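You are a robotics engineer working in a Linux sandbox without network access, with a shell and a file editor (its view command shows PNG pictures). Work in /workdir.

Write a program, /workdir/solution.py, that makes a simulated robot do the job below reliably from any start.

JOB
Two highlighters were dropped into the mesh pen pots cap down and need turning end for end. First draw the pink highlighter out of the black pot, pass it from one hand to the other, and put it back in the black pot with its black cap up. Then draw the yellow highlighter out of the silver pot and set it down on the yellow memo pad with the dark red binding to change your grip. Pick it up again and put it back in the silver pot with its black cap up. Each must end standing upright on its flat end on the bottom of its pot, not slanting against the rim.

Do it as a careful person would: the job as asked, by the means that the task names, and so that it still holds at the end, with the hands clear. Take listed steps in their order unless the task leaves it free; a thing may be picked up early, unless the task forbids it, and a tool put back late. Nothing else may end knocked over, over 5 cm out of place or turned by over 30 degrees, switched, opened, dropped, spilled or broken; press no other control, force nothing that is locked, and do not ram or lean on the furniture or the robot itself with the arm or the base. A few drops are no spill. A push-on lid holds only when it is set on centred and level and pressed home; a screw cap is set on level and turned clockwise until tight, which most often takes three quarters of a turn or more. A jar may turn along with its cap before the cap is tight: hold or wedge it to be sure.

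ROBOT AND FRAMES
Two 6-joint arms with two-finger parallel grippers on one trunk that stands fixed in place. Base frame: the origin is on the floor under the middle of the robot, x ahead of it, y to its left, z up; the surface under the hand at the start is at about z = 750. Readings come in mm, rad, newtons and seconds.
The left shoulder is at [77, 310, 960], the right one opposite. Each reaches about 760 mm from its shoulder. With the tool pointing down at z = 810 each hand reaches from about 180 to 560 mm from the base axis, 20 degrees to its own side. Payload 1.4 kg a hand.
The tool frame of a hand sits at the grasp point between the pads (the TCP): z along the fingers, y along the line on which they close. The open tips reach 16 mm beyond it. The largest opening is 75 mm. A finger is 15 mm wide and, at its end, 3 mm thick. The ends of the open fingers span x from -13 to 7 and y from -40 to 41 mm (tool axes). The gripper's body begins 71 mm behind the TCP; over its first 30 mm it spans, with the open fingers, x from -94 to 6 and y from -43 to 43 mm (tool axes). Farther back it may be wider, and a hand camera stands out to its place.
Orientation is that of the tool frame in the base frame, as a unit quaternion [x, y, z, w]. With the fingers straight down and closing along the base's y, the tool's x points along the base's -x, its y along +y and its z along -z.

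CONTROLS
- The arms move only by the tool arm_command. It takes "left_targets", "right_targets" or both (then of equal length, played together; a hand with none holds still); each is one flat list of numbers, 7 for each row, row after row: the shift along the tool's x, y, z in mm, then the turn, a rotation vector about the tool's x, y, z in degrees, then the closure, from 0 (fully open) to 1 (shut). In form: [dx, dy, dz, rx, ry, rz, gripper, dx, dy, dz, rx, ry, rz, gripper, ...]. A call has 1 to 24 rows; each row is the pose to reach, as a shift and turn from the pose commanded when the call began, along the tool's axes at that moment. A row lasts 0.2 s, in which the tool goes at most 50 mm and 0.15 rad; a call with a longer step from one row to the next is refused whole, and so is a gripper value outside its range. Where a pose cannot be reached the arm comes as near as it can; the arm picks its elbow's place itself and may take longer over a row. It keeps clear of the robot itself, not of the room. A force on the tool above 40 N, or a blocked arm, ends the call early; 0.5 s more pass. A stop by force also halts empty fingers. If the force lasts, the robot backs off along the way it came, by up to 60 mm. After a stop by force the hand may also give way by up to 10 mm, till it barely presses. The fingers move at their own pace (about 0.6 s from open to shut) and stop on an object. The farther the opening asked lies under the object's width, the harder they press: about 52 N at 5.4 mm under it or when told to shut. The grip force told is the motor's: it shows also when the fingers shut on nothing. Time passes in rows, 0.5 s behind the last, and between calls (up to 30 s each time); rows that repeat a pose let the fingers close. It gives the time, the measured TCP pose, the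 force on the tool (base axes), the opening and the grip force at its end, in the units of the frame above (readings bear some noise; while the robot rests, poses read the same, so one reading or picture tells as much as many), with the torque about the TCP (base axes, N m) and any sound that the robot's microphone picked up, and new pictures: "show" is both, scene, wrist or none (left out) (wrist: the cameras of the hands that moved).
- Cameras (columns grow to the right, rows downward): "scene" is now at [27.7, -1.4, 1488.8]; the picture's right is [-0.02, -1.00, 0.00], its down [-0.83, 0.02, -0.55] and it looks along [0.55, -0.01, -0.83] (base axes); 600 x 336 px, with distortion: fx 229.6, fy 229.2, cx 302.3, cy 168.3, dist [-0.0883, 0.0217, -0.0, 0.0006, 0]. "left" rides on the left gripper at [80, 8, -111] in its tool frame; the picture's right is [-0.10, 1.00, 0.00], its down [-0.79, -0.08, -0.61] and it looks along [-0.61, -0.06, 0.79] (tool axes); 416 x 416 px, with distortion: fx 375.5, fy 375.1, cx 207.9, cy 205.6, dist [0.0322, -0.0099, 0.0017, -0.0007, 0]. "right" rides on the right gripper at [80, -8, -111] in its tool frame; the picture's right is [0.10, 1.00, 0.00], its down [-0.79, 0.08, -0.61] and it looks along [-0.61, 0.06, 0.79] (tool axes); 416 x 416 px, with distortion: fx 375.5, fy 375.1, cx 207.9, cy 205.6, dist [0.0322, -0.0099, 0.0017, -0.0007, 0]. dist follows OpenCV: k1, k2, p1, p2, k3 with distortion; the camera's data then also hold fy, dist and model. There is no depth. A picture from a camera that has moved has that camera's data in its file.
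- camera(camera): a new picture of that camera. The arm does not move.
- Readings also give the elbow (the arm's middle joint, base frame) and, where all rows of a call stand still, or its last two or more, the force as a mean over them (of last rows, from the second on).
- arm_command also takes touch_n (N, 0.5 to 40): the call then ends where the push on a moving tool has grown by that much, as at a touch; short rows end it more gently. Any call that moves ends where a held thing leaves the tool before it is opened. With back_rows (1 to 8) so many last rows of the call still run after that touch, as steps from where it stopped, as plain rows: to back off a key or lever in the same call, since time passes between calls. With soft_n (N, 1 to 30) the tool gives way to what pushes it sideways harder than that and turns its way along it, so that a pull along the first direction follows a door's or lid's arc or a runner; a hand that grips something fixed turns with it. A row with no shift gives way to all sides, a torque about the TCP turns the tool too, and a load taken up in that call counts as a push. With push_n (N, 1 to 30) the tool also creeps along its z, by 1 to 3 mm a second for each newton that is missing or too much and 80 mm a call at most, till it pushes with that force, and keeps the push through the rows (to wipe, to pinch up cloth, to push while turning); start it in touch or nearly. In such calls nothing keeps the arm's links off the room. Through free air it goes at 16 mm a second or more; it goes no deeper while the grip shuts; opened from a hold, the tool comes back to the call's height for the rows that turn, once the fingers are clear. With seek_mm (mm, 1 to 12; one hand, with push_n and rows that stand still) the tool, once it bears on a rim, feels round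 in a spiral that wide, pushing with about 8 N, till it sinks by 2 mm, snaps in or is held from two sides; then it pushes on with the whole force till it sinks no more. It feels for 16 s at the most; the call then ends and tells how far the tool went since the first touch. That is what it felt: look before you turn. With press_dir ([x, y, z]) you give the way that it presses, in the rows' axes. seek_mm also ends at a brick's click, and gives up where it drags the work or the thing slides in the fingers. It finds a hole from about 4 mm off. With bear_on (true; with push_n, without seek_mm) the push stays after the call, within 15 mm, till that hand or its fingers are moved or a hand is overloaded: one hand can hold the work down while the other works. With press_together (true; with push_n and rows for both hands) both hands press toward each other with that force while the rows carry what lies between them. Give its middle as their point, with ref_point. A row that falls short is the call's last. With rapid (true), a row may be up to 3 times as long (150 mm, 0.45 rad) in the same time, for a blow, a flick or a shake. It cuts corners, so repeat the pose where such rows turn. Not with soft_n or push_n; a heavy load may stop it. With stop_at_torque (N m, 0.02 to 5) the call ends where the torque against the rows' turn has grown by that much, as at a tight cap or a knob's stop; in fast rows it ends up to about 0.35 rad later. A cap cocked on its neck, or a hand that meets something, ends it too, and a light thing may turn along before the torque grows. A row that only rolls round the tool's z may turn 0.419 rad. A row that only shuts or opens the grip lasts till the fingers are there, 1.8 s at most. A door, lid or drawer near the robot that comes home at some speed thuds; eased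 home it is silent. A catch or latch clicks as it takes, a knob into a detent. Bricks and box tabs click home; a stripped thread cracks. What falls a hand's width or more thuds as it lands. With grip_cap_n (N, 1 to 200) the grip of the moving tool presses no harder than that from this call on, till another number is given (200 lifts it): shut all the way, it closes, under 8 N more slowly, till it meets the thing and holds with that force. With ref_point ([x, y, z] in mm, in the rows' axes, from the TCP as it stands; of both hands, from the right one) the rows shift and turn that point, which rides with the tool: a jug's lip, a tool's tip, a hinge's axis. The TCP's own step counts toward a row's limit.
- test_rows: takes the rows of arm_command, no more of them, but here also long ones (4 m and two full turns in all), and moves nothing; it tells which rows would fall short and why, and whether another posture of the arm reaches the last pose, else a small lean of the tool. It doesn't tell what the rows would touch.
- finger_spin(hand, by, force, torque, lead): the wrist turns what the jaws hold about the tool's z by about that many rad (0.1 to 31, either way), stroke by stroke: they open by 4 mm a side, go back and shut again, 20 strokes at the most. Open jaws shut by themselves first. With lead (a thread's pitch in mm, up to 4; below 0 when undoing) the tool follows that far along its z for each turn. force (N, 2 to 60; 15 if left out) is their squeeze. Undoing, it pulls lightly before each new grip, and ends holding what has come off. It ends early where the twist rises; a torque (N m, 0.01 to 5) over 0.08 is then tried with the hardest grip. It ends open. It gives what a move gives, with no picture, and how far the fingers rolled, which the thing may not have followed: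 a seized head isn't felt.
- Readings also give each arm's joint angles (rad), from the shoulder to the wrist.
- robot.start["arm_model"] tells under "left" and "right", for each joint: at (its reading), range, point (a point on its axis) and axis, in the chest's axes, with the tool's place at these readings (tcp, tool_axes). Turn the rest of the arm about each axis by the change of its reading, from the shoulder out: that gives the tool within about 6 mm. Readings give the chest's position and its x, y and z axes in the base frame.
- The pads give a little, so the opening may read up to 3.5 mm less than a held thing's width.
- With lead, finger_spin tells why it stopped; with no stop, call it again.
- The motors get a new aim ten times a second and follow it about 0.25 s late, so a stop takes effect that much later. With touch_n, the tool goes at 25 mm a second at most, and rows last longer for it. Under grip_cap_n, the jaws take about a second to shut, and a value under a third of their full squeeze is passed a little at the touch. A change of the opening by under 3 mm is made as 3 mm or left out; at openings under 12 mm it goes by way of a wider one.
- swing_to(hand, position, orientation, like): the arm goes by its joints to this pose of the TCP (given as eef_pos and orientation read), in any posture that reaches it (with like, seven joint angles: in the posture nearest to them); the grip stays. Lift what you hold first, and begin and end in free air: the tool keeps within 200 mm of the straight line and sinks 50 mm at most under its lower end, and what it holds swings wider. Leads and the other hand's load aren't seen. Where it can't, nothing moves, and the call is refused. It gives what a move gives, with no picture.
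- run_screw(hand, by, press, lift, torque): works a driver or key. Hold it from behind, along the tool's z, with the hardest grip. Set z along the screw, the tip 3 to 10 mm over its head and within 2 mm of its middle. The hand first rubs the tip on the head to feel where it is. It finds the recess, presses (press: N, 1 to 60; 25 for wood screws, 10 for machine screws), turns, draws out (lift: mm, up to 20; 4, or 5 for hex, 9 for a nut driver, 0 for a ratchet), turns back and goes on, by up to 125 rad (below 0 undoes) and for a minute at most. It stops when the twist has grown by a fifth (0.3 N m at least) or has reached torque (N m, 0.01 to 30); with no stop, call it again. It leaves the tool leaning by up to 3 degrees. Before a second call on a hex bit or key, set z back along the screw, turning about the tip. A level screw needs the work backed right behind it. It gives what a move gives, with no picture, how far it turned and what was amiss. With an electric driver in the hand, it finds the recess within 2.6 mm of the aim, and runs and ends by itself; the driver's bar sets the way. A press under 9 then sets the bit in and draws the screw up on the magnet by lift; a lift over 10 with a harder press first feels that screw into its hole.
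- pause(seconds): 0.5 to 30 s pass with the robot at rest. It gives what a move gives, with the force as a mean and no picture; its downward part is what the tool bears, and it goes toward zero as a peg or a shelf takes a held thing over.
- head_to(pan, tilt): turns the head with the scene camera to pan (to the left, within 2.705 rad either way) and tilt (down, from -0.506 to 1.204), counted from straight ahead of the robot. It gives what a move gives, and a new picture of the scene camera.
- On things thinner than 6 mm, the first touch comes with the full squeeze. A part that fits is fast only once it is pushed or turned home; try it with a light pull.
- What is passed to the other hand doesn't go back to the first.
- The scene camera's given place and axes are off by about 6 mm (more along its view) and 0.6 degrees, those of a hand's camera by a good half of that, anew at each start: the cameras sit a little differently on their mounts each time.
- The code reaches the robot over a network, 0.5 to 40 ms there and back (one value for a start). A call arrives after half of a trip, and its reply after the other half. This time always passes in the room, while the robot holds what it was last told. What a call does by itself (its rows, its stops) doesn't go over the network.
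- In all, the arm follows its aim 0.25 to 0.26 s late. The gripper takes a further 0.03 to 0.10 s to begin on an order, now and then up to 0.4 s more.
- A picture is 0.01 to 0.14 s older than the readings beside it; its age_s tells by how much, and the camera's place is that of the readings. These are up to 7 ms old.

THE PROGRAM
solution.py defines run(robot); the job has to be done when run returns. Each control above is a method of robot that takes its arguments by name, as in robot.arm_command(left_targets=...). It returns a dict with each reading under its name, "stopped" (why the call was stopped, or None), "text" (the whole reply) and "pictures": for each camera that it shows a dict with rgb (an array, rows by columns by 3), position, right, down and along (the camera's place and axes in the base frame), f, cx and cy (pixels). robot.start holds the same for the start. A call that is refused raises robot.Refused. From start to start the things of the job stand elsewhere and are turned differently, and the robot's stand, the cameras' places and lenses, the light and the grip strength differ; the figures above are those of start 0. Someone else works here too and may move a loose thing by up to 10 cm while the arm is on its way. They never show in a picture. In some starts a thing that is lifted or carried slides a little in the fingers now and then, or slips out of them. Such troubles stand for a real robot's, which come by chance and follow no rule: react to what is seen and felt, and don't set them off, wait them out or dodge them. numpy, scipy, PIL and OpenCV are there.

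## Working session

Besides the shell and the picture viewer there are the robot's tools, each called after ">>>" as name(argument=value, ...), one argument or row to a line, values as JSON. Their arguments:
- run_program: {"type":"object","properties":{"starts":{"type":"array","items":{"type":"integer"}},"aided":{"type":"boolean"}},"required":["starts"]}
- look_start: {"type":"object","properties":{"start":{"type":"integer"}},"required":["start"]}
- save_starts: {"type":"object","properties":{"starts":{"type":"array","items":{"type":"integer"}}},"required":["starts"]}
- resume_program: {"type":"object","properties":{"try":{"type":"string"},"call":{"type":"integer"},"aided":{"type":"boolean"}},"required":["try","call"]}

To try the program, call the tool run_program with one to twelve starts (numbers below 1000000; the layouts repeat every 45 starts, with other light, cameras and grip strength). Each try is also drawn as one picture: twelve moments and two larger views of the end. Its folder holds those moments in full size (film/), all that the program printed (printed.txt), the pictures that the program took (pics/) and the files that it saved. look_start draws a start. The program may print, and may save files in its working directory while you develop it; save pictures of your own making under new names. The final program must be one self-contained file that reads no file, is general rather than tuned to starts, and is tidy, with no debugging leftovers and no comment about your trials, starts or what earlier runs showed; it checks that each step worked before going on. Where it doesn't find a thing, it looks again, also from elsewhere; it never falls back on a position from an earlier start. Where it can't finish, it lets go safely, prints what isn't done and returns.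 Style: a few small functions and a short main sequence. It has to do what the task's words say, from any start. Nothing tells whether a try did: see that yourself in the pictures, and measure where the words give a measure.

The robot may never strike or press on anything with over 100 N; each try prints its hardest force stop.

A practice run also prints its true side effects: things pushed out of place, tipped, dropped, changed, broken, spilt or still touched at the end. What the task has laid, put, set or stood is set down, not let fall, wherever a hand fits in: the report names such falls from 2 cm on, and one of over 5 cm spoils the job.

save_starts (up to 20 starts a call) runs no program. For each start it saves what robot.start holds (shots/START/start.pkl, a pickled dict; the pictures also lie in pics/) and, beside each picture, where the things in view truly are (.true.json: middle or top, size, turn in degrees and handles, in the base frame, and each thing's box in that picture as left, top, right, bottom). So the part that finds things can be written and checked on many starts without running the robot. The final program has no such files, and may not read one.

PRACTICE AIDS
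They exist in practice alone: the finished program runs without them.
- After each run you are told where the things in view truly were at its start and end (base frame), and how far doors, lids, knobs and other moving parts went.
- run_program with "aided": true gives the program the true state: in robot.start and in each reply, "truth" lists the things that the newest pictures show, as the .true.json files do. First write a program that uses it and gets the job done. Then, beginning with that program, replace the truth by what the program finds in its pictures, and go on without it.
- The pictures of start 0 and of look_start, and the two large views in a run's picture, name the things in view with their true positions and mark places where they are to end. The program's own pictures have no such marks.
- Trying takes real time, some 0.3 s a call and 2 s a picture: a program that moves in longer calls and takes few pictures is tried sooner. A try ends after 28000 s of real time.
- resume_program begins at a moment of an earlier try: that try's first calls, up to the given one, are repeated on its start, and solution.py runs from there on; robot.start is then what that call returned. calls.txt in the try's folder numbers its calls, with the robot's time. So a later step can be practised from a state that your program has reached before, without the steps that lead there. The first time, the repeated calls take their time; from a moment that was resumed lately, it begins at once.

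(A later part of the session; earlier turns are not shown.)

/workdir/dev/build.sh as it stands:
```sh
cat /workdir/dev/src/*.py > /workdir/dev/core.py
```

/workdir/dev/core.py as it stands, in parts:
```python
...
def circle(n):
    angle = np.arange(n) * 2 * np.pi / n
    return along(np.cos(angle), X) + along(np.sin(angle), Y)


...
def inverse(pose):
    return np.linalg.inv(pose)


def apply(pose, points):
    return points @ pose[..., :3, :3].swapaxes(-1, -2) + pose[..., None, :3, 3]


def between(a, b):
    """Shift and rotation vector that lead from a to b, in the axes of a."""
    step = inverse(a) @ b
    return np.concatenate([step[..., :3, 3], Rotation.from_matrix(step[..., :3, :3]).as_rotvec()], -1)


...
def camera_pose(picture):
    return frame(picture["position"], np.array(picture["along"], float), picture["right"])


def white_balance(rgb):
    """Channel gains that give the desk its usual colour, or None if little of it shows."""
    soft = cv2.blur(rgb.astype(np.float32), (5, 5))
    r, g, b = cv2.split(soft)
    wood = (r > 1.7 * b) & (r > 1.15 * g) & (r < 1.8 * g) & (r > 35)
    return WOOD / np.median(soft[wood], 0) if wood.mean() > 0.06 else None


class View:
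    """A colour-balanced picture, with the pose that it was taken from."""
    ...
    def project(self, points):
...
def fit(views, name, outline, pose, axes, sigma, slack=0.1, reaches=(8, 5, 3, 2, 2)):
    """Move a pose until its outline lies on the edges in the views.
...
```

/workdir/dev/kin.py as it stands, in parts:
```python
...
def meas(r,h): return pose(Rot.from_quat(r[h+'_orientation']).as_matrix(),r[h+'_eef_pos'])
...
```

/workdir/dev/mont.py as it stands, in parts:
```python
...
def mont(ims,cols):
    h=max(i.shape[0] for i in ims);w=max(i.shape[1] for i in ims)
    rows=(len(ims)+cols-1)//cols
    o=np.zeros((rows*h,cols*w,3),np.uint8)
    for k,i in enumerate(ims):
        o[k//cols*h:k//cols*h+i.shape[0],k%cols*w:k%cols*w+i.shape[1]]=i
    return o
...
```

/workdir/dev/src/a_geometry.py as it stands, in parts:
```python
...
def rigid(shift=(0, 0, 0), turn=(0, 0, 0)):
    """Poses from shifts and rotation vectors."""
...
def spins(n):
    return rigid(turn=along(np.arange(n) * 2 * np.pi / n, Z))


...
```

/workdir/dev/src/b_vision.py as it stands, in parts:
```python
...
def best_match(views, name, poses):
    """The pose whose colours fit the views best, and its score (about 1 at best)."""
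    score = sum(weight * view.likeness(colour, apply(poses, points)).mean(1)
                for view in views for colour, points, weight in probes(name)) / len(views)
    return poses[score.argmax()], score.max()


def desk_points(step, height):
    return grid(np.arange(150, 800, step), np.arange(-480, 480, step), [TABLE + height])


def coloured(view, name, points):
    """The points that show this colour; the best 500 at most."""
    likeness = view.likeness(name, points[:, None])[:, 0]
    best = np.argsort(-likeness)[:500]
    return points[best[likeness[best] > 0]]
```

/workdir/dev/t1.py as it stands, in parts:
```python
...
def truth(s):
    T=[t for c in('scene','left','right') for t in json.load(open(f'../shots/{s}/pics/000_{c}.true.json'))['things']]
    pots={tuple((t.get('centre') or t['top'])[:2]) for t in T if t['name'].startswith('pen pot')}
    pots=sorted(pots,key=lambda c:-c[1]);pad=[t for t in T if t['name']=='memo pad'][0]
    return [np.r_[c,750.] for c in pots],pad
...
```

```bash
cd /workdir; cat dev/kin.py dev/mv.py dev/mock.py dev/mont.py dev/mm.py; cat solution.py
```

```text
import numpy as np
from scipy.spatial.transform import Rotation as Rot
SIDE={'left':1,'right':-1}
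LO=np.array([-2.583,-1.535,0.035,-1.535,0.035,-2.059]);HI=np.array([3.019,2.059,3.054,1.535,3.106,2.059])
def rx(a): return Rot.from_rotvec([a,0,0]).as_matrix()
def ry(a): return Rot.from_rotvec([0,a,0]).as_matrix()
def rz(a): return Rot.from_rotvec([0,0,a]).as_matrix()
R0=np.array([[0,0,1.],[0,1,0],[-1,0,0]])
def pose(R,p):
    T=np.eye(4);T[:3,:3]=R;T[:3,3]=p;return T
def fk(hand,q):
    s=SIDE[hand];A=rz(-s*q[0]);p=np.array([60,300*s,960.])+A@[20,0,0]
    B=A@ry(q[1]);p=p+B@[0,0,264];C=B@ry(q[2]-np.pi/2);p=p+C@[245,0,60]
    D=C@ry(q[3]);p=p+D@[74,0,0];R=D@rz(s*(q[4]-np.pi/2))@rx(-s*q[5])@R0
    return pose(R,p+R@[44,0,166.3])
def ik(hand,T):
    s=SIDE[hand];R=T[:3,:3];w=T[:3,3]-R@[44,0,166.3]-[60,300*s,960]
    yaw=np.arctan2(w[1],w[0]);M=rz(-yaw)@R@R0.T
    z=M[:,0];pitch=np.arctan2(-z[2],z[0]);side=np.arcsin(z[1])
    N=rz(-side)@ry(-pitch)@M;roll=np.arctan2(N[2,1],N[1,1])
    r=np.hypot(w[0],w[1])-20-74*np.cos(pitch);h=w[2]+74*np.sin(pitch)
    L=np.hypot(245,60);d=np.hypot(r,h);c=(d*d-264**2-L*L)/(2*264*L)
    if c>1: return None
    bend=np.arccos(c);q2=np.arctan2(r,h)-np.arctan2(L*np.sin(bend),264+L*c);q3=bend+np.arctan2(60,245)
    q=np.array([-s*yaw,q2,q3,pitch-q2-q3+np.pi/2,np.pi/2+s*side,-s*roll])
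    return q if (q>LO).all() and (q<HI).all() else None
def meas(r,h): return pose(Rot.from_quat(r[h+'_orientation']).as_matrix(),r[h+'_eef_pos'])
def joints(r,h): return np.delete(r[h+'_joint angles'],2)
def diff(A,B):
    "B in A's axes: mm, deg"
    D=np.linalg.inv(A)@B;return np.r_[D[:3,3],np.degrees(Rot.from_matrix(D[:3,:3]).as_rotvec())]
def look(target,zdir,xhint,back=0):
    z=np.array(zdir,float);z/=np.linalg.norm(z);x=np.array(xhint,float);x-=z*(x@z);x/=np.linalg.norm(x)
    return pose(np.c_[x,np.cross(z,x),z],np.array(target)-back*z)
if __name__=='__main__':
    import pickle
    np.set_printoptions(precision=2,suppress=True,linewidth=200)
    for s in range(5):
        d=pickle.load(open(f'../shots/{s}/start.pkl','rb'))
        for h in SIDE: print(diff(meas(d,h),fk(h,joints(d,h))),ik(h,meas(d,h))-joints(d,h))
    for h in SIDE:
        q=np.array([.3,.5,1.2,.4,2.2,-1.]);print(ik(h,fk(h,q)))
from kin import *
import time
class Mover:
    def __init__(s,robot): s.robot=robot;s.cmd={h:meas(robot.start,h) for h in SIDE};s.log=[];s.grip={h:0 for h in SIDE}
    def go(s,h,T,grip=None,show=None,hold=1,line=False,step=(40,8),**kw):
        if grip is not None: s.grip[h]=grip
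        q0=ik(h,s.cmd[h]);q1=ik(h,T);n=1
        while True:
            if line:
                d=diff(s.cmd[h],T);P=[s.cmd[h]@pose(Rot.from_rotvec(np.radians(d[3:])*k/n).as_matrix(),d[:3]*k/n) for k in range(n+1)]
            else: P=[fk(h,q0+(q1-q0)*k/n) for k in range(n+1)]
            D=np.array([diff(a,b) for a,b in zip(P,P[1:])])
            if np.linalg.norm(D[:,:3],axis=1).max()<step[0] and np.linalg.norm(D[:,3:],axis=1).max()<step[1]:break
            n+=1
        P=P[1:]+[T]*hold
        while P:
            part,P=P[:24],P[24:]
            rows=[float(v) for p in part for v in np.r_[diff(s.cmd[h],p),s.grip[h]]]
            r=s.robot.arm_command(**{h+'_targets':rows},**({'show':show} if show and not P else {}),**kw);s.cmd[h]=part[-1]
            if r['stopped']: print('STOP',r['stopped']);break
        r['cmd']=T;r['hand']=h;s.log.append(r);return r
import pickle,json,runpy,sys,os
from kin import *
class Mock:
    class Refused(Exception): pass
    def __init__(s,n):
        s.start=pickle.load(open(f'/workdir/shots/{n}/start.pkl','rb'))
        s.start['truth']=json.load(open(f'/workdir/shots/{n}/pics/000_scene.true.json'))['things']
        s.T={h:meas(s.start,h) for h in SIDE};s.t=0;s.n=0
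    def reply(s):
        r=dict(s.start);r['t']=s.t
        for h in SIDE:
            r[h+'_eef_pos']=list(s.T[h][:3,3]);r[h+'_orientation']=list(Rot.from_matrix(s.T[h][:3,:3]).as_quat());r[h+'_joint angles']=list(np.insert(ik(h,s.T[h]),2,0))
        return r
    def arm_command(s,**k):
        for h in SIDE:
            if h+'_targets' in k:
                a=np.reshape(k[h+'_targets'],(-1,7));assert len(a)<=24
                s.T[h]=s.T[h]@pose(Rot.from_rotvec(np.radians(a[-1,3:6])).as_matrix(),a[-1,:3])
        s.t+=.2*len(a)+.5;s.n+=1
        return s.reply()
    def __getattr__(s,n): return lambda **k:s.reply()
if __name__=='__main__':
    os.makedirs('/tmp/mock',exist_ok=True);os.chdir('/tmp/mock')
    for n in sys.argv[1:]:
        m=Mock(int(n));runpy.run_path('/workdir/solution.py')['run'](m);print(n,'t',m.t,'calls',m.n)
import cv2,numpy as np,sys
def mont(ims,cols):
    h=max(i.shape[0] for i in ims);w=max(i.shape[1] for i in ims)
    rows=(len(ims)+cols-1)//cols
    o=np.zeros((rows*h,cols*w,3),np.uint8)
    for k,i in enumerate(ims):
        o[k//cols*h:k//cols*h+i.shape[0],k%cols*w:k%cols*w+i.shape[1]]=i
    return o
if __name__=='__main__':
  for b in range(0,45,12):
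    ims=[]
    for s in range(b,min(45,b+12)):
        i=cv2.imread(f'shots/{s}/pics/000_scene.png');cv2.putText(i,str(s),(5,20),0,0.7,(0,255,255),2);ims.append(i)
    cv2.imwrite(f'dev/scenes{b}.png',mont(ims,3))
import sys,glob,cv2,os
from mont import mont
# usage: mm.py out cols scale files...
out,cols,sc=sys.argv[1],int(sys.argv[2]),float(sys.argv[3]);ims=[]
for f in sys.argv[4:]:
    i=cv2.imread(f);i=cv2.resize(i,None,fx=sc,fy=sc,interpolation=cv2.INTER_AREA if sc<1 else cv2.INTER_CUBIC)
    cv2.putText(i,os.path.basename(f)[:-4],(3,12),0,0.45,(0,255,255),1);ims.append(i)
cv2.imwrite(out,mont(ims,cols))
import sys,os,pickle,time
sys.path.insert(0,'/workdir/dev')
from mv import *
from cam import camT
np.set_printoptions(precision=1,suppress=True,linewidth=200)
def run(robot):
    m=Mover(robot);rng=np.random.default_rng(1)
    pad=[t for t in robot.start['truth'] if t['name']=='memo pad'][0];c=np.array(pad['centre'])
    home=lambda h:m.go(h,look([320,380*SIDE[h],1040],[0.3,0,-1],[-1,0,0]))
    home('left');home('right')
    for h in SIDE:
        mount=np.linalg.inv(meas(robot.start,h))@camT(robot.start['pictures'][h]);n=0
        while n<22:
            el=rng.uniform(.6,1.55);az=rng.uniform(-np.pi,np.pi);v=np.array([np.cos(el)*np.cos(az),np.cos(el)*np.sin(az),np.sin(el)])
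            C=look(c,-v,rng.normal(size=3),rng.uniform(290,360));C[:3,:3]=C[:3,:3]@rx(-.22)
            T=C@np.linalg.inv(mount);q=ik(h,T)
            if q is None or (q<LO+.1).any() or (q>HI-.1).any() or q[2]<.6 or q[2]>2.5:continue
            q0=ik(h,m.cmd[h]);ok=True
            for k in np.linspace(0,1,10):
                U=fk(h,q0+(q-q0)*k);X=np.array([[0,0,16],[-90,0,-50],[100,0,-120],[-44,0,-200]])@U[:3,:3].T+U[:3,3]
                ok&=X[:,2].min()>900 and X[:,0].min()>150 and X[:,1].max()<390+(X[:,2].min()>960)*100
            if not ok: continue
            r=m.go(h,T,show='wrist');n+=1
            if n%5==0:
                for d in(12,-12):
                    U=T.copy();U[:3,3]+=[d,d,d];U[:3,:3]=U[:3,:3]@Rot.from_rotvec(np.array([d,d,d])*.004).as_matrix();U=fk(h,q+d*.004);m.go(h,U,hold=0);m.go(h,T,show="wrist")
        home(h)
    pickle.dump(m.log,open('log.pkl','wb'))
```

View /workdir/start0/pics/000_scene.png

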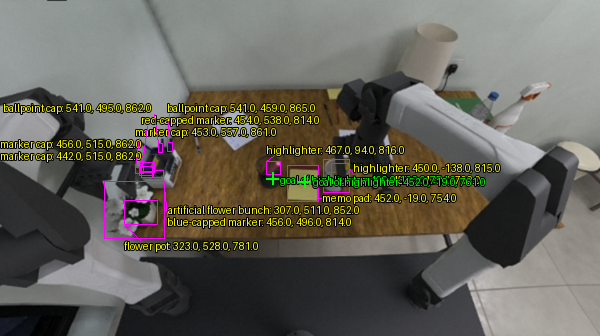

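```bash
cd /workdir; cat dev/t1.py dev/v1.py dev/cam.py; cat shots/0/pics/000_scene.true.json | head -c 3500; ls runs/006_start0 runs/006_start0/pics | head -80
```

```text
import pickle,json,sys
from vis import *
from kin import *
from mont import mont
from scipy.optimize import least_squares
np.set_printoptions(precision=1,suppress=True,linewidth=200)
def truth(s):
    T=[t for c in('scene','left','right') for t in json.load(open(f'../shots/{s}/pics/000_{c}.true.json'))['things']]
    pots={tuple((t.get('centre') or t['top'])[:2]) for t in T if t['name'].startswith('pen pot')}
    pots=sorted(pots,key=lambda c:-c[1]);pad=[t for t in T if t['name']=='memo pad'][0]
    return [np.r_[c,750.] for c in pots],pad
def fitpot(p,c,black,D=DIM):
    im=balance(p['rgb']);F=pot_feature(im,black);T=camT(p)
    d,sc=search(p,T,F,c,45);x=np.r_[-d,0,0,0]
    for reach in(6,4,3,2,2):
        U=moved(T,x);P,M=pot_outline(c,U[:3,3],D);e,n,g,off=edges(p,U,F,P,M,reach);w=np.clip((g-2)/8,0,1)
        f=lambda x:np.r_[w*((project(p,moved(T,x),P)-e)*n).sum(1),x[:3]/60,x[3:]/10]
        x=least_squares(f,x,loss='cauchy',f_scale=reach/4).x
    U=moved(T,x);P,M=pot_outline(c,U[:3,3],D);e,n,g,off=edges(p,U,F,P,M,2);w=np.clip((g-2)/8,0,1)
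    return U,x,sc,(w*(abs(off)<.7)).mean(),(P,M,e,n,w,off)
if __name__=='__main__':
  ims=[];data=[]
  for s in range(45):
    d=pickle.load(open(f'../shots/{s}/start.pkl','rb'));pots,pad=truth(s)
    if len(pots)<2: print(s,'pots',pots);continue
    for h,c in zip(('left','right'),pots):
        p=d['pictures'][h];uv=project(p,camT(p),c+50*UP)
        if not(140<uv[0]<290 and 60<uv[1]<290):continue
        U,x,sc,q,(P,M,e,n,w,off)=fitpot(p,c,h=='left')
        tcp=U@np.linalg.inv(camT(p))@meas(d,h)
        print(s,h,x,'tcp',tcp[:3,3]-meas(d,h)[:3,3],round(sc,2),round(q,2))
        data.append((s,h,c,x,e,n,w,len(P)))
        if len(ims)<12:
            S=2.5;im=cv2.resize(p['rgb'][...,::-1],None,fx=S,fy=S,interpolation=cv2.INTER_CUBIC);uv=project(p,U,P)
            for a,ww in zip(uv,w): cv2.circle(im,tuple(((a+.5)*S).astype(int)),1,(0,255,0) if ww>.5 else(0,0,255),-1)
            m=(uv.mean(0)*S).astype(int);ims.append(im[max(0,m[1]-200):m[1]+200,m[0]-150:m[0]+150])
  cv2.imwrite('z.png',mont(ims,6));pickle.dump(data,open('potdata.pkl','wb'))
from core import *
import pickle
from mont import mont
def V(p):
    g=white_balance(p['rgb']);return View(p,camera_pose(p),g if g is not None else np.float32([1,1,1]))
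def cls(v,name):
    soft=cv2.GaussianBlur(v.image,(0,0),v.picture['f']/300);t=soft.sum(-1)+1
    return np.min(COLOUR[name](*cv2.split(soft/t[...,None]),t),0).clip(-1,1)
def paint(v):
    out=np.zeros_like(v.image)+60
    for n,c in(('black pot',(0,0,0)),('silver pot',(200,200,200)),('pad',(0,160,0)),('binding',(0,0,160)),('pink',(255,0,255)),('yellow',(0,255,255))):
        a=((cls(v,n)+1)/2)[...,None];out=out*(1-a)+a*np.array(c)
    return out.astype(np.uint8)
if __name__=='__main__':
    log=pickle.load(open('../runs/006_start0/log.pkl','rb'));P=[p for r in log for p in r['pictures'].values()]
    ld=lambda s,c:pickle.load(open(f'../shots/{s}/start.pkl','rb'))['pictures'][c]
    L=[P[4],P[6],P[9],P[10],P[12],ld(11,'right'),ld(2,'right'),ld(8,'right'),ld(2,'left'),ld(15,'left')]
    a=mont([cv2.resize(paint(V(p)),None,fx=.8,fy=.8,interpolation=cv2.INTER_AREA) for p in L],5)
    b=mont([paint(V(ld(s,'scene')))[20:270,30:570] for s in(1,4,5,9,13,20)],3)
    cv2.imwrite('z.png',np.vstack([a[:,:1620],b]))
import numpy as np,cv2
def camT(p):
    T=np.eye(4);T[:3,:3]=np.c_[p['right'],p['down'],p['along']];T[:3,3]=p['position']
    U,_,V=np.linalg.svd(T[:3,:3]);T[:3,:3]=U@V
    return T
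def proj(p,X,T=None):
    T=camT(p) if T is None else T
    c=(np.asarray(X,float)-T[:3,3])@T[:3,:3];x=c[...,0]/c[...,2];y=c[...,1]/c[...,2]
    k1,k2,p1,p2,k3=p['dist'];r=x*x+y*y;k=1+r*(k1+r*(k2+r*k3))
    return np.stack([p['f']*(x*k+2*p1*x*y+p2*(r+2*x*x))+p['cx'],p['fy']*(y*k+p1*(r+2*y*y)+2*p2*x*y)+p['cy']],-1)
{"time_s": 0.0, "things": [{"name": "highlighter", "centre": [467.0, 94.0, 816.0], "size": [15.0, 15.0, 122.0], "yaw": 163.0, "tilt": 150, "foot_top_z": [759.0, 872.0], "box": [266, 161, 280, 174]}, {"name": "pen pot", "top": [469.0, 103.0, 754.0], "size": [55.0, 55.0], "yaw": 163.0}, {"name": "highlighter", "centre": [450.0, -138.0, 815.0], "size": [15.0, 15.0, 122.0], "yaw": -169.0, "tilt": 149, "foot_top_z": [758.0, 872.0], "box": [331, 163, 349, 179]}, {"name": "memo pad", "centre": [452.0, -19.0, 754.0], "size": [105.0, 148.0, 8.0], "yaw": -94.0, "tilt": 0, "foot_top_z": [750.0, 758.0], "box": [287, 165, 318, 201]}, {"name": "artificial flower bunch", "centre": [307.0, 511.0, 852.0], "size": [175.0, 106.0, 143.0], "yaw": 4.0, "tilt": 0, "foot_top_z": [780.0, 923.0], "box": [104, 181, 164, 238]}, {"name": "marker cap", "centre": [442.0, 515.0, 862.0], "size": [13.0, 11.0, 47.0], "yaw": 83.0, "tilt": 20, "foot_top_z": [837.0, 887.0], "box": [139, 166, 152, 175]}, {"name": "marker cap", "centre": [456.0, 515.0, 862.0], "size": [13.0, 11.0, 47.0], "yaw": 90.0, "tilt": 20, "foot_top_z": [838.0, 886.0], "box": [140, 162, 154, 172]}, {"name": "flower pot", "centre": [323.0, 528.0, 781.0], "size": [76.0, 76.0, 63.0], "yaw": 4.0, "tilt": 0, "foot_top_z": [750.0, 813.0], "box": [124, 200, 157, 224]}, {"name": "marker cap", "centre": [453.0, 557.0, 861.0], "size": [13.0, 11.0, 47.0], "yaw": 180.0, "tilt": 22, "foot_top_z": [837.0, 885.0], "box": [135, 167, 143, 173]},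 {"name": "black-capped marker", "centre": [443.0, 496.0, 814.0], "size": [10.0, 10.0, 127.0], "yaw": 83.0, "tilt": 20, "foot_top_z": [753.0, 876.0]}, {"name": "pen pot", "centre": [450.0, -130.0, 799.0], "size": [80.0, 80.0, 98.0], "yaw": 0.0, "tilt": 0, "foot_top_z": [750.0, 848.0], "box": [323, 159, 349, 192]}, {"name": "blue-capped marker", "centre": [456.0, 496.0, 814.0], "size": [10.0, 10.0, 127.0], "yaw": 90.0, "tilt": 20, "foot_top_z": [753.0, 876.0], "box": [152, 170, 163, 177]}, {"name": "red-capped marker", "centre": [454.0, 538.0, 814.0], "size": [10.0, 10.0, 127.0], "yaw": 180.0, "tilt": 22, "foot_top_z": [753.0, 875.0], "box": [141, 171, 153, 177]}, {"name": "highlighter cap", "centre": [450.0, -113.0, 773.0], "size": [15.0, 15.0, 36.0], "yaw": -169.0, "tilt": 149, "foot_top_z": [753.0, 793.0]}, {"name": "ballpoint cap", "centre": [541.0, 459.0, 865.0], "size": [12.0, 9.0, 43.0], "yaw": 90.0, "tilt": 21, "foot_top_z": [843.0, 888.0], "box": [167, 142, 172, 151]}, {"name": "ballpoint cap", "centre": [541.0, 495.0, 862.0], "size": [12.0, 9.0, 43.0], "yaw": 89.0, "tilt": 26, "foot_top_z": [840.0, 884.0], "box": [158, 143, 162, 152]}]}runs/006_start0:
calls.txt
film
film.png
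log.pkl
pics
printed.txt
solution.py

runs/006_start0/pics:
000_left.json
000_left.png
000_right.json
000_right.png
000_scene.json
000_scene.png
004_scene.json
004_scene.png
005_left.json
005_left.png
006_left.json
006_left.png
007_left.json
007_left.png
009_left.json
009_left.png
010_left.json
010_left.png
012_left.json
012_left.png
013_left.json
013_left.png
015_left.json
015_left.png
045_right.json
045_right.png
046_right.json
046_right.png
047_right.json
047_right.png
049_right.json
049_right.png
050_right.json
050_right.png
052_right.json
052_right.png
053_right.json
053_right.png
055_right.json
055_right.png
086_right.json
086_right.png
086_scene.json
086_scene.png
088_right.json
088_right.png
089_left.json
089_left.png
091_right.json
091_right.png
093_right.json
093_right.png
```

```bash
cd /workdir/dev; python3 mm.py z.png 5 0.8 $(ls ../runs/006_start0/pics/*.png | grep -v scene | head -20)
```

```text
(no output)
```

View /workdir/dev/z.png

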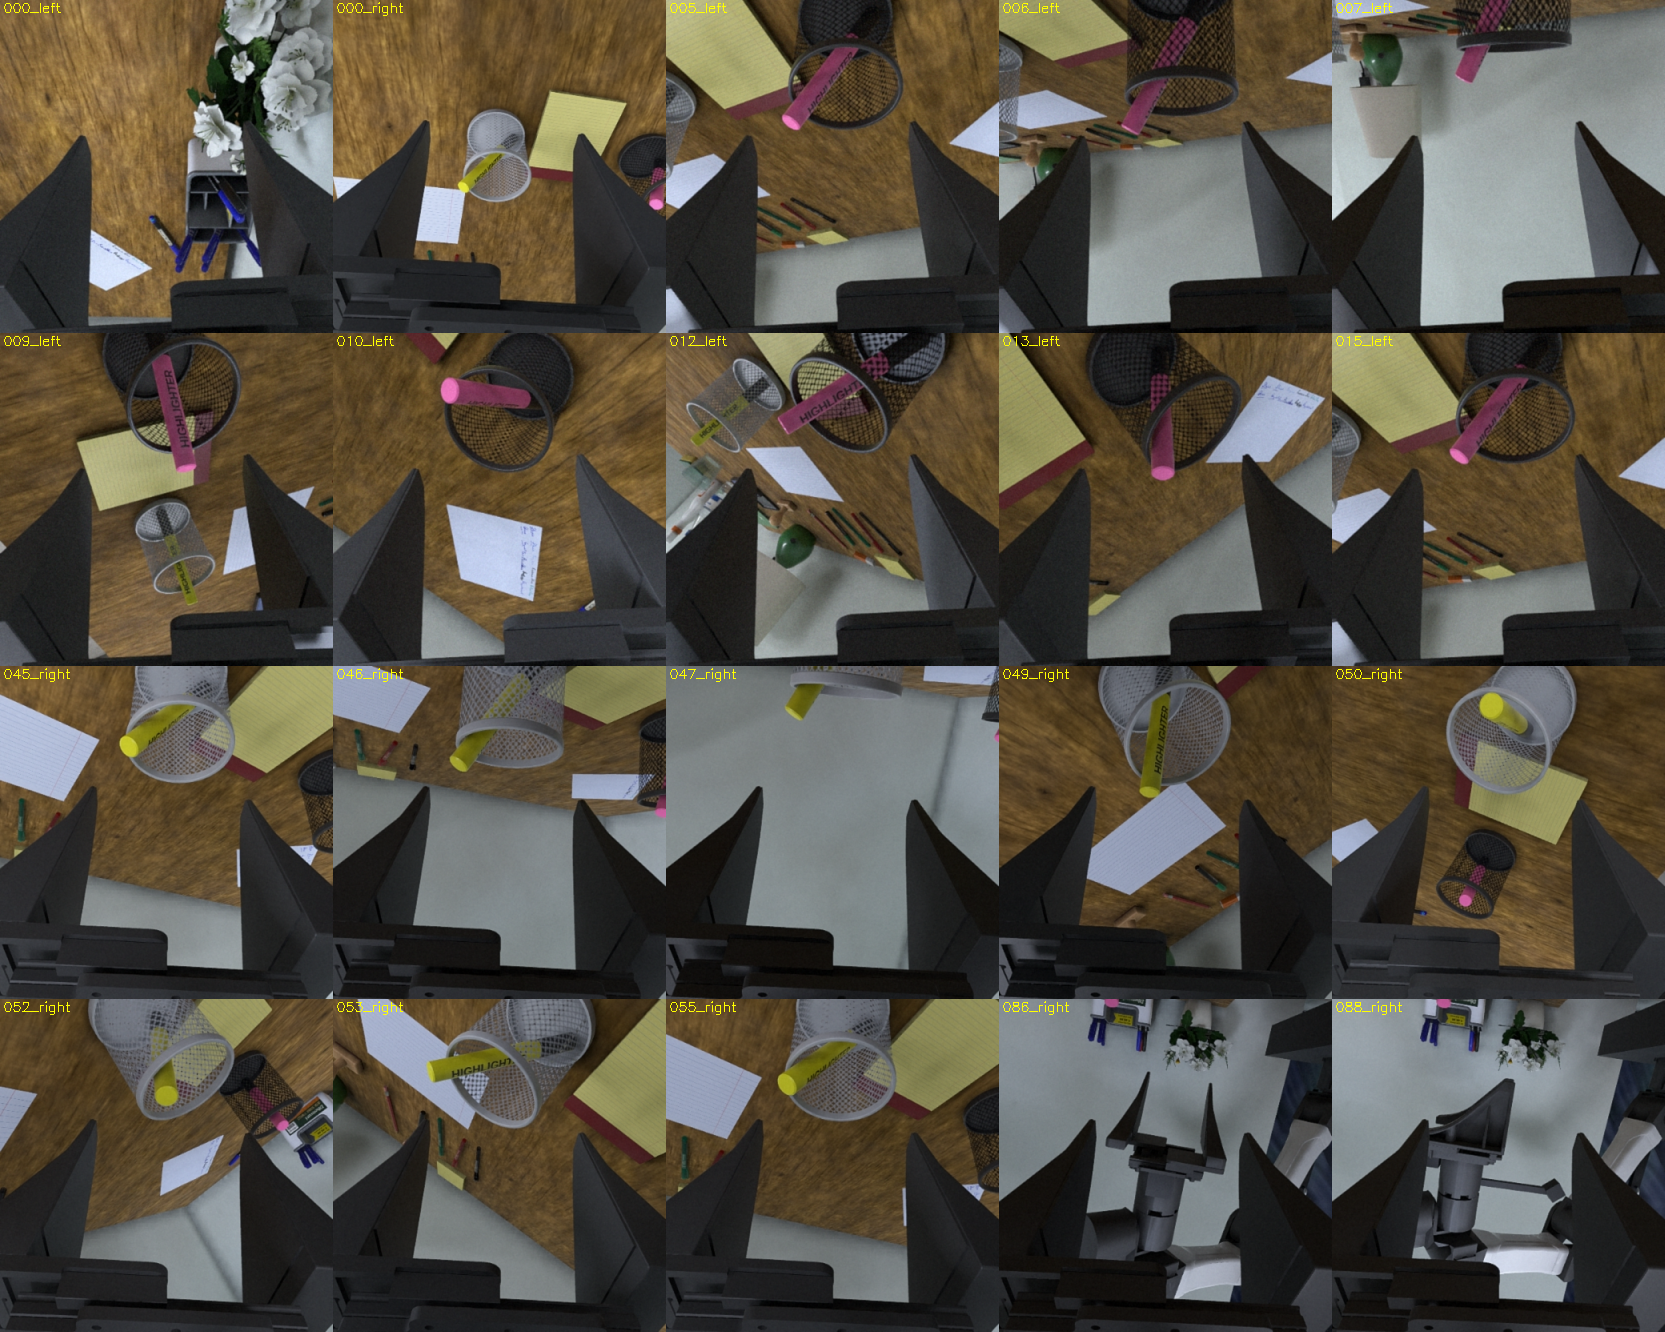

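```bash
cd /workdir/dev; sh build.sh; cat > v2.py <<'E'
from core import *
import pickle,kin
from mont import mont
np.set_printoptions(precision=2,suppress=True,linewidth=200)
d=pickle.load(open('../shots/3/start.pkl','rb'))
for k in('left_eef_pos','left_orientation','left_joint angles'):print(k,d[k])
print({k:v for k,v in d['pictures']['left'].items() if k!='rgb'})
R=[];ims=[]
def draw(v,pose,outline,S=3,box=None):
    im=cv2.resize(v.image.clip(0,255).astype(np.uint8)[...,::-1],None,fx=S,fy=S,interpolation=cv2.INTER_CUBIC)
    P,_=map(np.vstack,zip(*outline((inverse(pose)@v.pose)[:3,3])))
    for a in v.project(apply(pose,P)): cv2.circle(im,tuple(((a+.5)*S).astype(int)),1,(0,255,0),-1)
    return im
if __name__=='__main__':
  for s in range(45):
    d=pickle.load(open(f'../shots/{s}/start.pkl','rb'))
    for h in('right',):
        p=d['pictures'][h];g=white_balance(p['rgb']);M=inverse(kin.meas(d,h))@camera_pose(p)
        v=View(p,M,g)
        F,q=fit([v],'fingers',finger_outline,np.eye(4),np.eye(4),[4,4,4,.006,.006,.006],reaches=(16,10,6,3,2,2))
        R.append(np.r_[between(np.eye(4),F)*[1,1,1,57,57,57],q])
        if s<6: print(M[:3,3],R[-1]);ims.append(draw(v,F,finger_outline)[360:760,150:1100])
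  R=np.array(R);print(R.mean(0),R.std(0),np.sort(R[:,-1]))
  cv2.imwrite('z.png',mont(ims,2))
E
python3 v2.py
```

```text
left_eef_pos [278.7, 184.5, 1003.2]
left_orientation [0.003, 1.0, 0.003, 0.0]
left_joint angles [0.419, 0.061, 0.0, 1.67, 1.414, 1.576, 0.414]
{'position': array([ 197.9,  193. , 1114.7]), 'right': array([0.1 , 0.99, 0.01]), 'down': array([ 0.79, -0.08,  0.61]), 'along': array([ 0.61, -0.06, -0.79]), 'f': 375.5, 'cx': 207.9, 'cy': 205.6, 'fy': 375.1, 'dist': array([ 0.03, -0.01,  0.  , -0.  ,  0.  ]), 'model': 'radial', 'age_s': 0.038}
[  80.08   -6.77 -110.86] [-3.43  3.23  3.24  0.15 -0.05 -0.17  0.98]
[  80.     -7.73 -110.95] [ 2.9   0.19 -5.91  0.17 -0.1  -0.24  0.93]
[  79.74   -6.68 -111.06] [ 2.1  -2.78 -4.54  0.07 -0.04 -0.05  0.95]
[  80.79   -8.21 -110.93] [ 0.86 -1.86 -4.61 -0.15 -0.06  0.39  0.95]
[  80.84   -7.51 -110.74] [ 1.49 -0.37  2.09  0.03 -0.03  0.08  0.98]
[  81.01   -7.4  -110.99] [-4.61  1.46  0.04  0.1  -0.06 -0.08  0.97]
[-0.85  0.08 -2.05  0.05 -0.05 -0.    0.94] [3.2  2.27 3.62 0.11 0.02 0.17 0.08] [0.47 0.84 0.84 0.92 0.93 0.93 0.93 0.93 0.93 0.93 0.94 0.94 0.94 0.95 0.95 0.95 0.95 0.95 0.95 0.95 0.95 0.95 0.96 0.97 0.97 0.97 0.97 0.97 0.97 0.97 0.97 0.97 0.97 0.97 0.97 0.97 0.98 0.98 0.98
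 0.98 0.98 0.98 0.98 0.98 0.99]
```

View /workdir/dev/z.png

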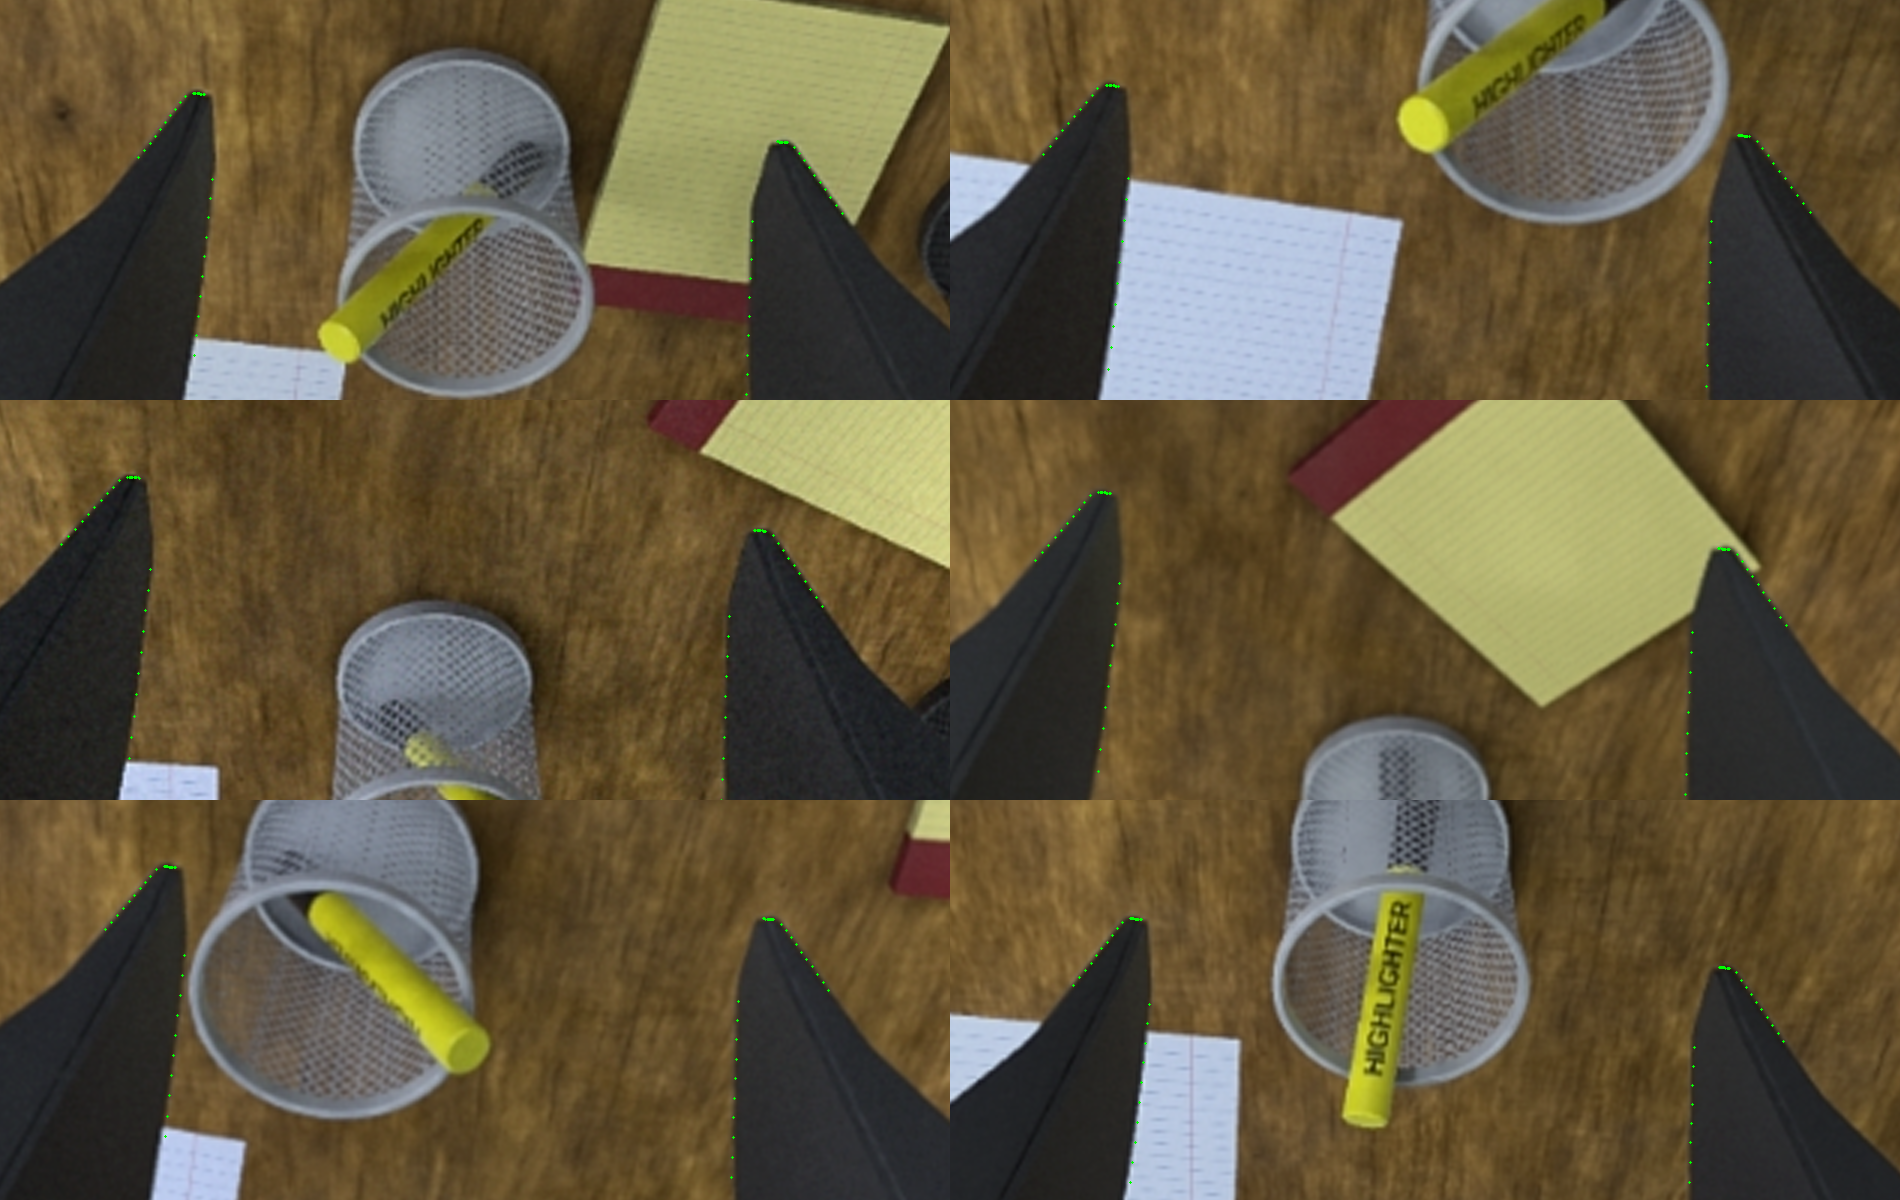

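```bash
cd /workdir/dev; cat > v3.py <<'E'
from v2 import *
for h in('left','right'):
    R=[]
    for s in range(45):
        d=pickle.load(open(f'../shots/{s}/start.pkl','rb'))
        p=d['pictures'][h];g=white_balance(p['rgb']);M=inverse(kin.meas(d,h))@camera_pose(p)
        if g is None: continue
        v=View(p,M,g)
        F,q=fit([v],'fingers',finger_outline,np.eye(4),np.eye(4),[4,4,4,.006,.006,.006],reaches=(24,16,10,6,3,2,2))
        if q>.8:R.append(np.r_[F[:3,3],F[:3,3]@M[:3,:3]])
    R=np.array(R);print(h,len(R),R.mean(0),R.std(0),abs(R).max(0))
E
python3 v3.py
cat > v4.py <<'E'
from v2 import *
from t1 import truth
import time
def survey(v):
    out={}
    spots=coloured(v,'pad',desk_points(10,PAD_TOP))
    P=(rigid(spots-PAD_TOP*Z)[:,None]@spins(24)).reshape(-1,4,4)
    out['pad']=best_match([v],'pad',P)
    for n in POT_OF.values(): out[n]=best_match([v],n,rigid(desk_points(5,0)))
    return out
for s in range(45):
    d=pickle.load(open(f'../shots/{s}/start.pkl','rb'));pots,pad=truth(s);p=d['pictures']['scene']
    v=View(p,camera_pose(p),white_balance(p['rgb']));t=time.time();o=survey(v)
    a=np.degrees(np.arctan2(o['pad'][0][1,0],o['pad'][0][0,0]))
    print(s,'pad',(o['pad'][0][:2,3]-pad['centre'][:2]),round((a-pad['yaw']+180)%360-180),round(o['pad'][1],2),*[(n,o[n][0][:2,3]-c[:2],round(float(o[n][1]),2)) for n,c in zip(POT_OF.values(),pots)],round(time.time()-t,1))
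E
python3 v4.py | sed 's/array//g'
```

```text
left_eef_pos [278.7, 184.5, 1003.2]
left_orientation [0.003, 1.0, 0.003, 0.0]
left_joint angles [0.419, 0.061, 0.0, 1.67, 1.414, 1.576, 0.414]
{'position': array([ 197.9,  193. , 1114.7]), 'right': array([0.1 , 0.99, 0.01]), 'down': array([ 0.79, -0.08,  0.61]), 'along': array([ 0.61, -0.06, -0.79]), 'f': 375.5, 'cx': 207.9, 'cy': 205.6, 'fy': 375.1, 'dist': array([ 0.03, -0.01,  0.  , -0.  ,  0.  ]), 'model': 'radial', 'age_s': 0.038}
left 23 [-0.95  0.2  -1.76  0.29  1.81 -0.82] [2.18 2.16 3.43 2.12 2.4  3.3 ] [4.76 5.01 8.83 4.9  7.64 6.05]
right 45 [-0.73  0.   -2.27 -0.07  1.97 -1.35] [3.37 2.41 3.78 2.35 2.41 4.49] [ 9.72  6.27 10.15  5.6   6.86 12.14]
left_eef_pos [278.7, 184.5, 1003.2]
left_orientation [0.003, 1.0, 0.003, 0.0]
left_joint angles [0.419, 0.061, 0.0, 1.67, 1.414, 1.576, 0.414]
{'position': ([ 197.9,  193. , 1114.7]), 'right': ([0.1 , 0.99, 0.01]), 'down': ([ 0.79, -0.08,  0.61]), 'along': ([ 0.61, -0.06, -0.79]), 'f': 375.5, 'cx': 207.9, 'cy': 205.6, 'fy': 375.1, 'dist': ([ 0.03, -0.01,  0.  , -0.  ,  0.  ]), 'model': 'radial', 'age_s': 0.038}
0 pad [-2.  9.] 4 0.42 ('black pot', ([  76., -338.]), 0.59) ('silver pot', ([ 315., -300.]), 0.63) 0.4
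1 pad [ 0. -2.] 7 0.61 ('black pot', ([ 140., -496.]), 0.63) ('silver pot', ([-5.,  0.]), 0.88) 0.3
2 pad [-6.  7.] 8 0.6 ('black pot', ([ -53., -297.]), 0.61) ('silver pot', ([ 156., -216.]), 0.62) 0.3
3 pad [13. 15.] -4 0.78 ('black pot', ([-94.,  81.]), 0.63) ('silver pot', ([-329.,  402.]), 0.72) 0.3
4 pad [ 0. -2.] -4 0.75 ('black pot', ([-160., -694.]), 0.64) ('silver pot', ([-229., -317.]), 0.56) 0.3
5 pad [-16. -11.] -2 0.89 ('black pot', ([  81., -424.]), 0.63) ('silver pot', ([-14.,  -6.]), 0.75) 0.3
6 pad [11.  0.] 6 0.78 ('black pot', ([  63., -303.]), 0.63) ('silver pot', ([ 346., -211.]), 0.66) 0.3
7 pad [-8.  9.] 0 0.83 ('black pot', ([1., 5.]), 0.66) ('silver pot', ([-5.,  5.]), 0.79) 0.3
8 pad [-7. 14.] -1 0.76 ('black pot', ([-142., -342.]), 0.62) ('silver pot', ([-335.,  404.]), 0.74) 0.3
9 pad [9. 7.] 6 0.6 ('black pot', ([-67., -77.]), 0.59) 0.3
10 pad [ 2. 12.] 4 0.78 ('black pot', ([  77., -384.]), 0.61) ('silver pot', ([ 310., -250.]), 0.66) 0.3
11 pad [-2.  2.] 0 0.92 ('black pot', ([ -16., -297.]), 0.61) ('silver pot', ([260., -75.]), 0.6) 0.3
12 pad [-12.  -3.] -3 0.72 ('black pot', ([ -38., -272.]), 0.63) ('silver pot', ([-300.,  465.]), 0.72) 0.3
13 pad [8. 8.] -6 0.69 ('black pot', ([ 107., -246.]), 0.6) ('silver pot', ([ 335., -311.]), 0.53) 0.3
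14 pad [-3. -1.] 7 0.75 ('black pot', ([  80., -332.]), 0.63) ('silver pot', ([ 3., -3.]), 0.86) 0.3
15 pad [1. 9.] 6 0.67 ('black pot', ([  9., 227.]), 0.64) ('silver pot', ([-319.,  439.]), 0.68) 0.3
16 pad [ 9. -1.] -2 0.82 ('black pot', ([ -31., -291.]), 0.66) ('silver pot', ([ 271., -161.]), 0.59) 0.3
17 pad [-8.  1.] -2 0.72 ('black pot', ([110., -25.]), 0.58) 0.3
18 pad [ -4. -13.] 6 0.77 ('black pot', ([ -44., -317.]), 0.59) ('silver pot', ([ 172., -151.]), 0.6) 0.3
19 pad [-8.  5.] 4 0.81 ('black pot', ([  -9., -300.]), 0.63) ('silver pot', ([ 305., -190.]), 0.64) 0.3
20 pad [ 3. 12.] -5 0.68 ('black pot', ([  96., -341.]), 0.57) ('silver pot', ([-3., 12.]), 0.6) 0.3
21 pad [  3. -10.] 6 0.76 ('black pot', ([-173., -712.]), 0.66) ('silver pot', ([  15., -400.]), 0.59) 0.3
22 pad [ 0. 10.] 1 0.86 ('black pot', ([-231., -635.]), 0.65) ('silver pot', ([  50., -348.]), 0.62) 0.3
23 pad [ 1. -7.] 2 0.92 ('black pot', ([  61., -306.]), 0.63) ('silver pot', ([ 2., -4.]), 0.69) 0.3
24 pad [ 4. -6.] -1 0.76 ('black pot', ([ 35., -55.]), 0.6) 0.3
25 pad [ 2. -1.] 7 0.59 ('black pot', ([-168., -662.]), 0.63) ('silver pot', ([  60., -396.]), 0.54) 0.3
26 pad [ 7. -6.] -6 0.73 ('black pot', ([  21., -211.]), 0.62) ('silver pot', ([ 314., -191.]), 0.61) 0.3
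27 pad [20.  4.] -3 0.88 ('black pot', ([  34., -351.]), 0.61) ('silver pot', ([ 325., -190.]), 0.63) 0.3
28 pad [ 1. -3.] -2 0.9 ('black pot', ([ -27., -263.]), 0.66) ('silver pot', ([ 260., -167.]), 0.64) 0.3
29 pad [-5.  8.] -5 0.81 ('black pot', ([ 25., -70.]), 0.6) 0.3
30 pad [-8.  6.] -6 0.72 ('black pot', ([ -59., -253.]), 0.62) ('silver pot', ([-295.,  460.]), 0.72) 0.3
31 pad [-11.   3.] -3 0.81 ('black pot', ([  56., -423.]), 0.59) ('silver pot', ([-20.,  10.]), 0.67) 0.3
32 pad [ 5. -1.] -4 0.69 ('black pot', ([-343., -707.]), 0.65) ('silver pot', ([-341.,  459.]), 0.73) 0.4
33 pad [ 8. 13.] 2 0.87 ('black pot', ([  17., -273.]), 0.59) ('silver pot', ([ 215., -185.]), 0.6) 0.4
34 pad [-3.  5.] -3 0.66 ('black pot', ([ -81., -428.]), 0.6) ('silver pot', ([-295.,  475.]), 0.68) 0.3
35 pad [ 7. -3.] -2 0.9 ('black pot', ([ 205., -220.]), 0.64) 0.4
36 pad [-7.  0.] -6 0.75 ('black pot', ([   3., -360.]), 0.63) ('silver pot', ([-8.,  4.]), 0.7) 0.4
37 pad [ 4. -6.] 8 0.57 ('black pot', ([ 118., -235.]), 0.59) ('silver pot', ([-5.,  0.]), 0.8) 0.3
38 pad [4. 3.] -6 0.83 ('black pot', ([ -50., -394.]), 0.61) ('silver pot', ([ 207., -202.]), 0.6) 0.3
39 pad [-4.  0.] 2 0.77 ('black pot', ([-5.,  5.]), 0.67) 0.3
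40 pad [-2. 10.] 4 0.74 ('black pot', ([ -56., -330.]), 0.61) ('silver pot', ([ 167., -259.]), 0.62) 0.3
41 pad [8. 3.] 6 0.78 ('black pot', ([ -20., -417.]), 0.63) ('silver pot', ([-259.,  469.]), 0.73) 0.3Traceback (most recent call last):
  File "/workdir/dev/v4.py", line 13, in <module>
    v=View(p,camera_pose(p),white_balance(p['rgb']));t=time.time();o=survey(v)
  File "/workdir/dev/core.py", line 140, in __init__
    self.image = picture["rgb"].astype(np.float32) * gains
                 ~~~~~~~~~~~~~~~~~~~~~~~~~~~~~~~~~~^~~~~~~
TypeError: unsupported operand type(s) for *: 'float' and 'NoneType'
```

```bash
cd /workdir/dev; sed -i '/^d=pickle.load(open(.\.\.\/shots\/3/,+2d' v2.py; cat > v5.py <<'E'
from v2 import *
from t1 import truth
ims=[]
for s in (1,3,4,5,7,12,13,14,15,20,21,22,23,30,31,34,36,37,41,42):
    d=pickle.load(open(f'../shots/{s}/start.pkl','rb'));pots,pad=truth(s);p=d['pictures']['scene']
    g=white_balance(p['rgb']);v=View(p,camera_pose(p),g if g is not None else np.float32([1,1,1]))
    for c in pots:
        u=v.project(c+50*Z).astype(int);im=v.image.clip(0,255).astype(np.uint8)[u[1]-32:u[1]+32,u[0]-32:u[0]+32,::-1]
        ims.append(cv2.resize(im,None,fx=3,fy=3,interpolation=cv2.INTER_CUBIC))
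cv2.imwrite('z.png',mont(ims,8))
E
python3 v5.py
```

```text
(no output)
```

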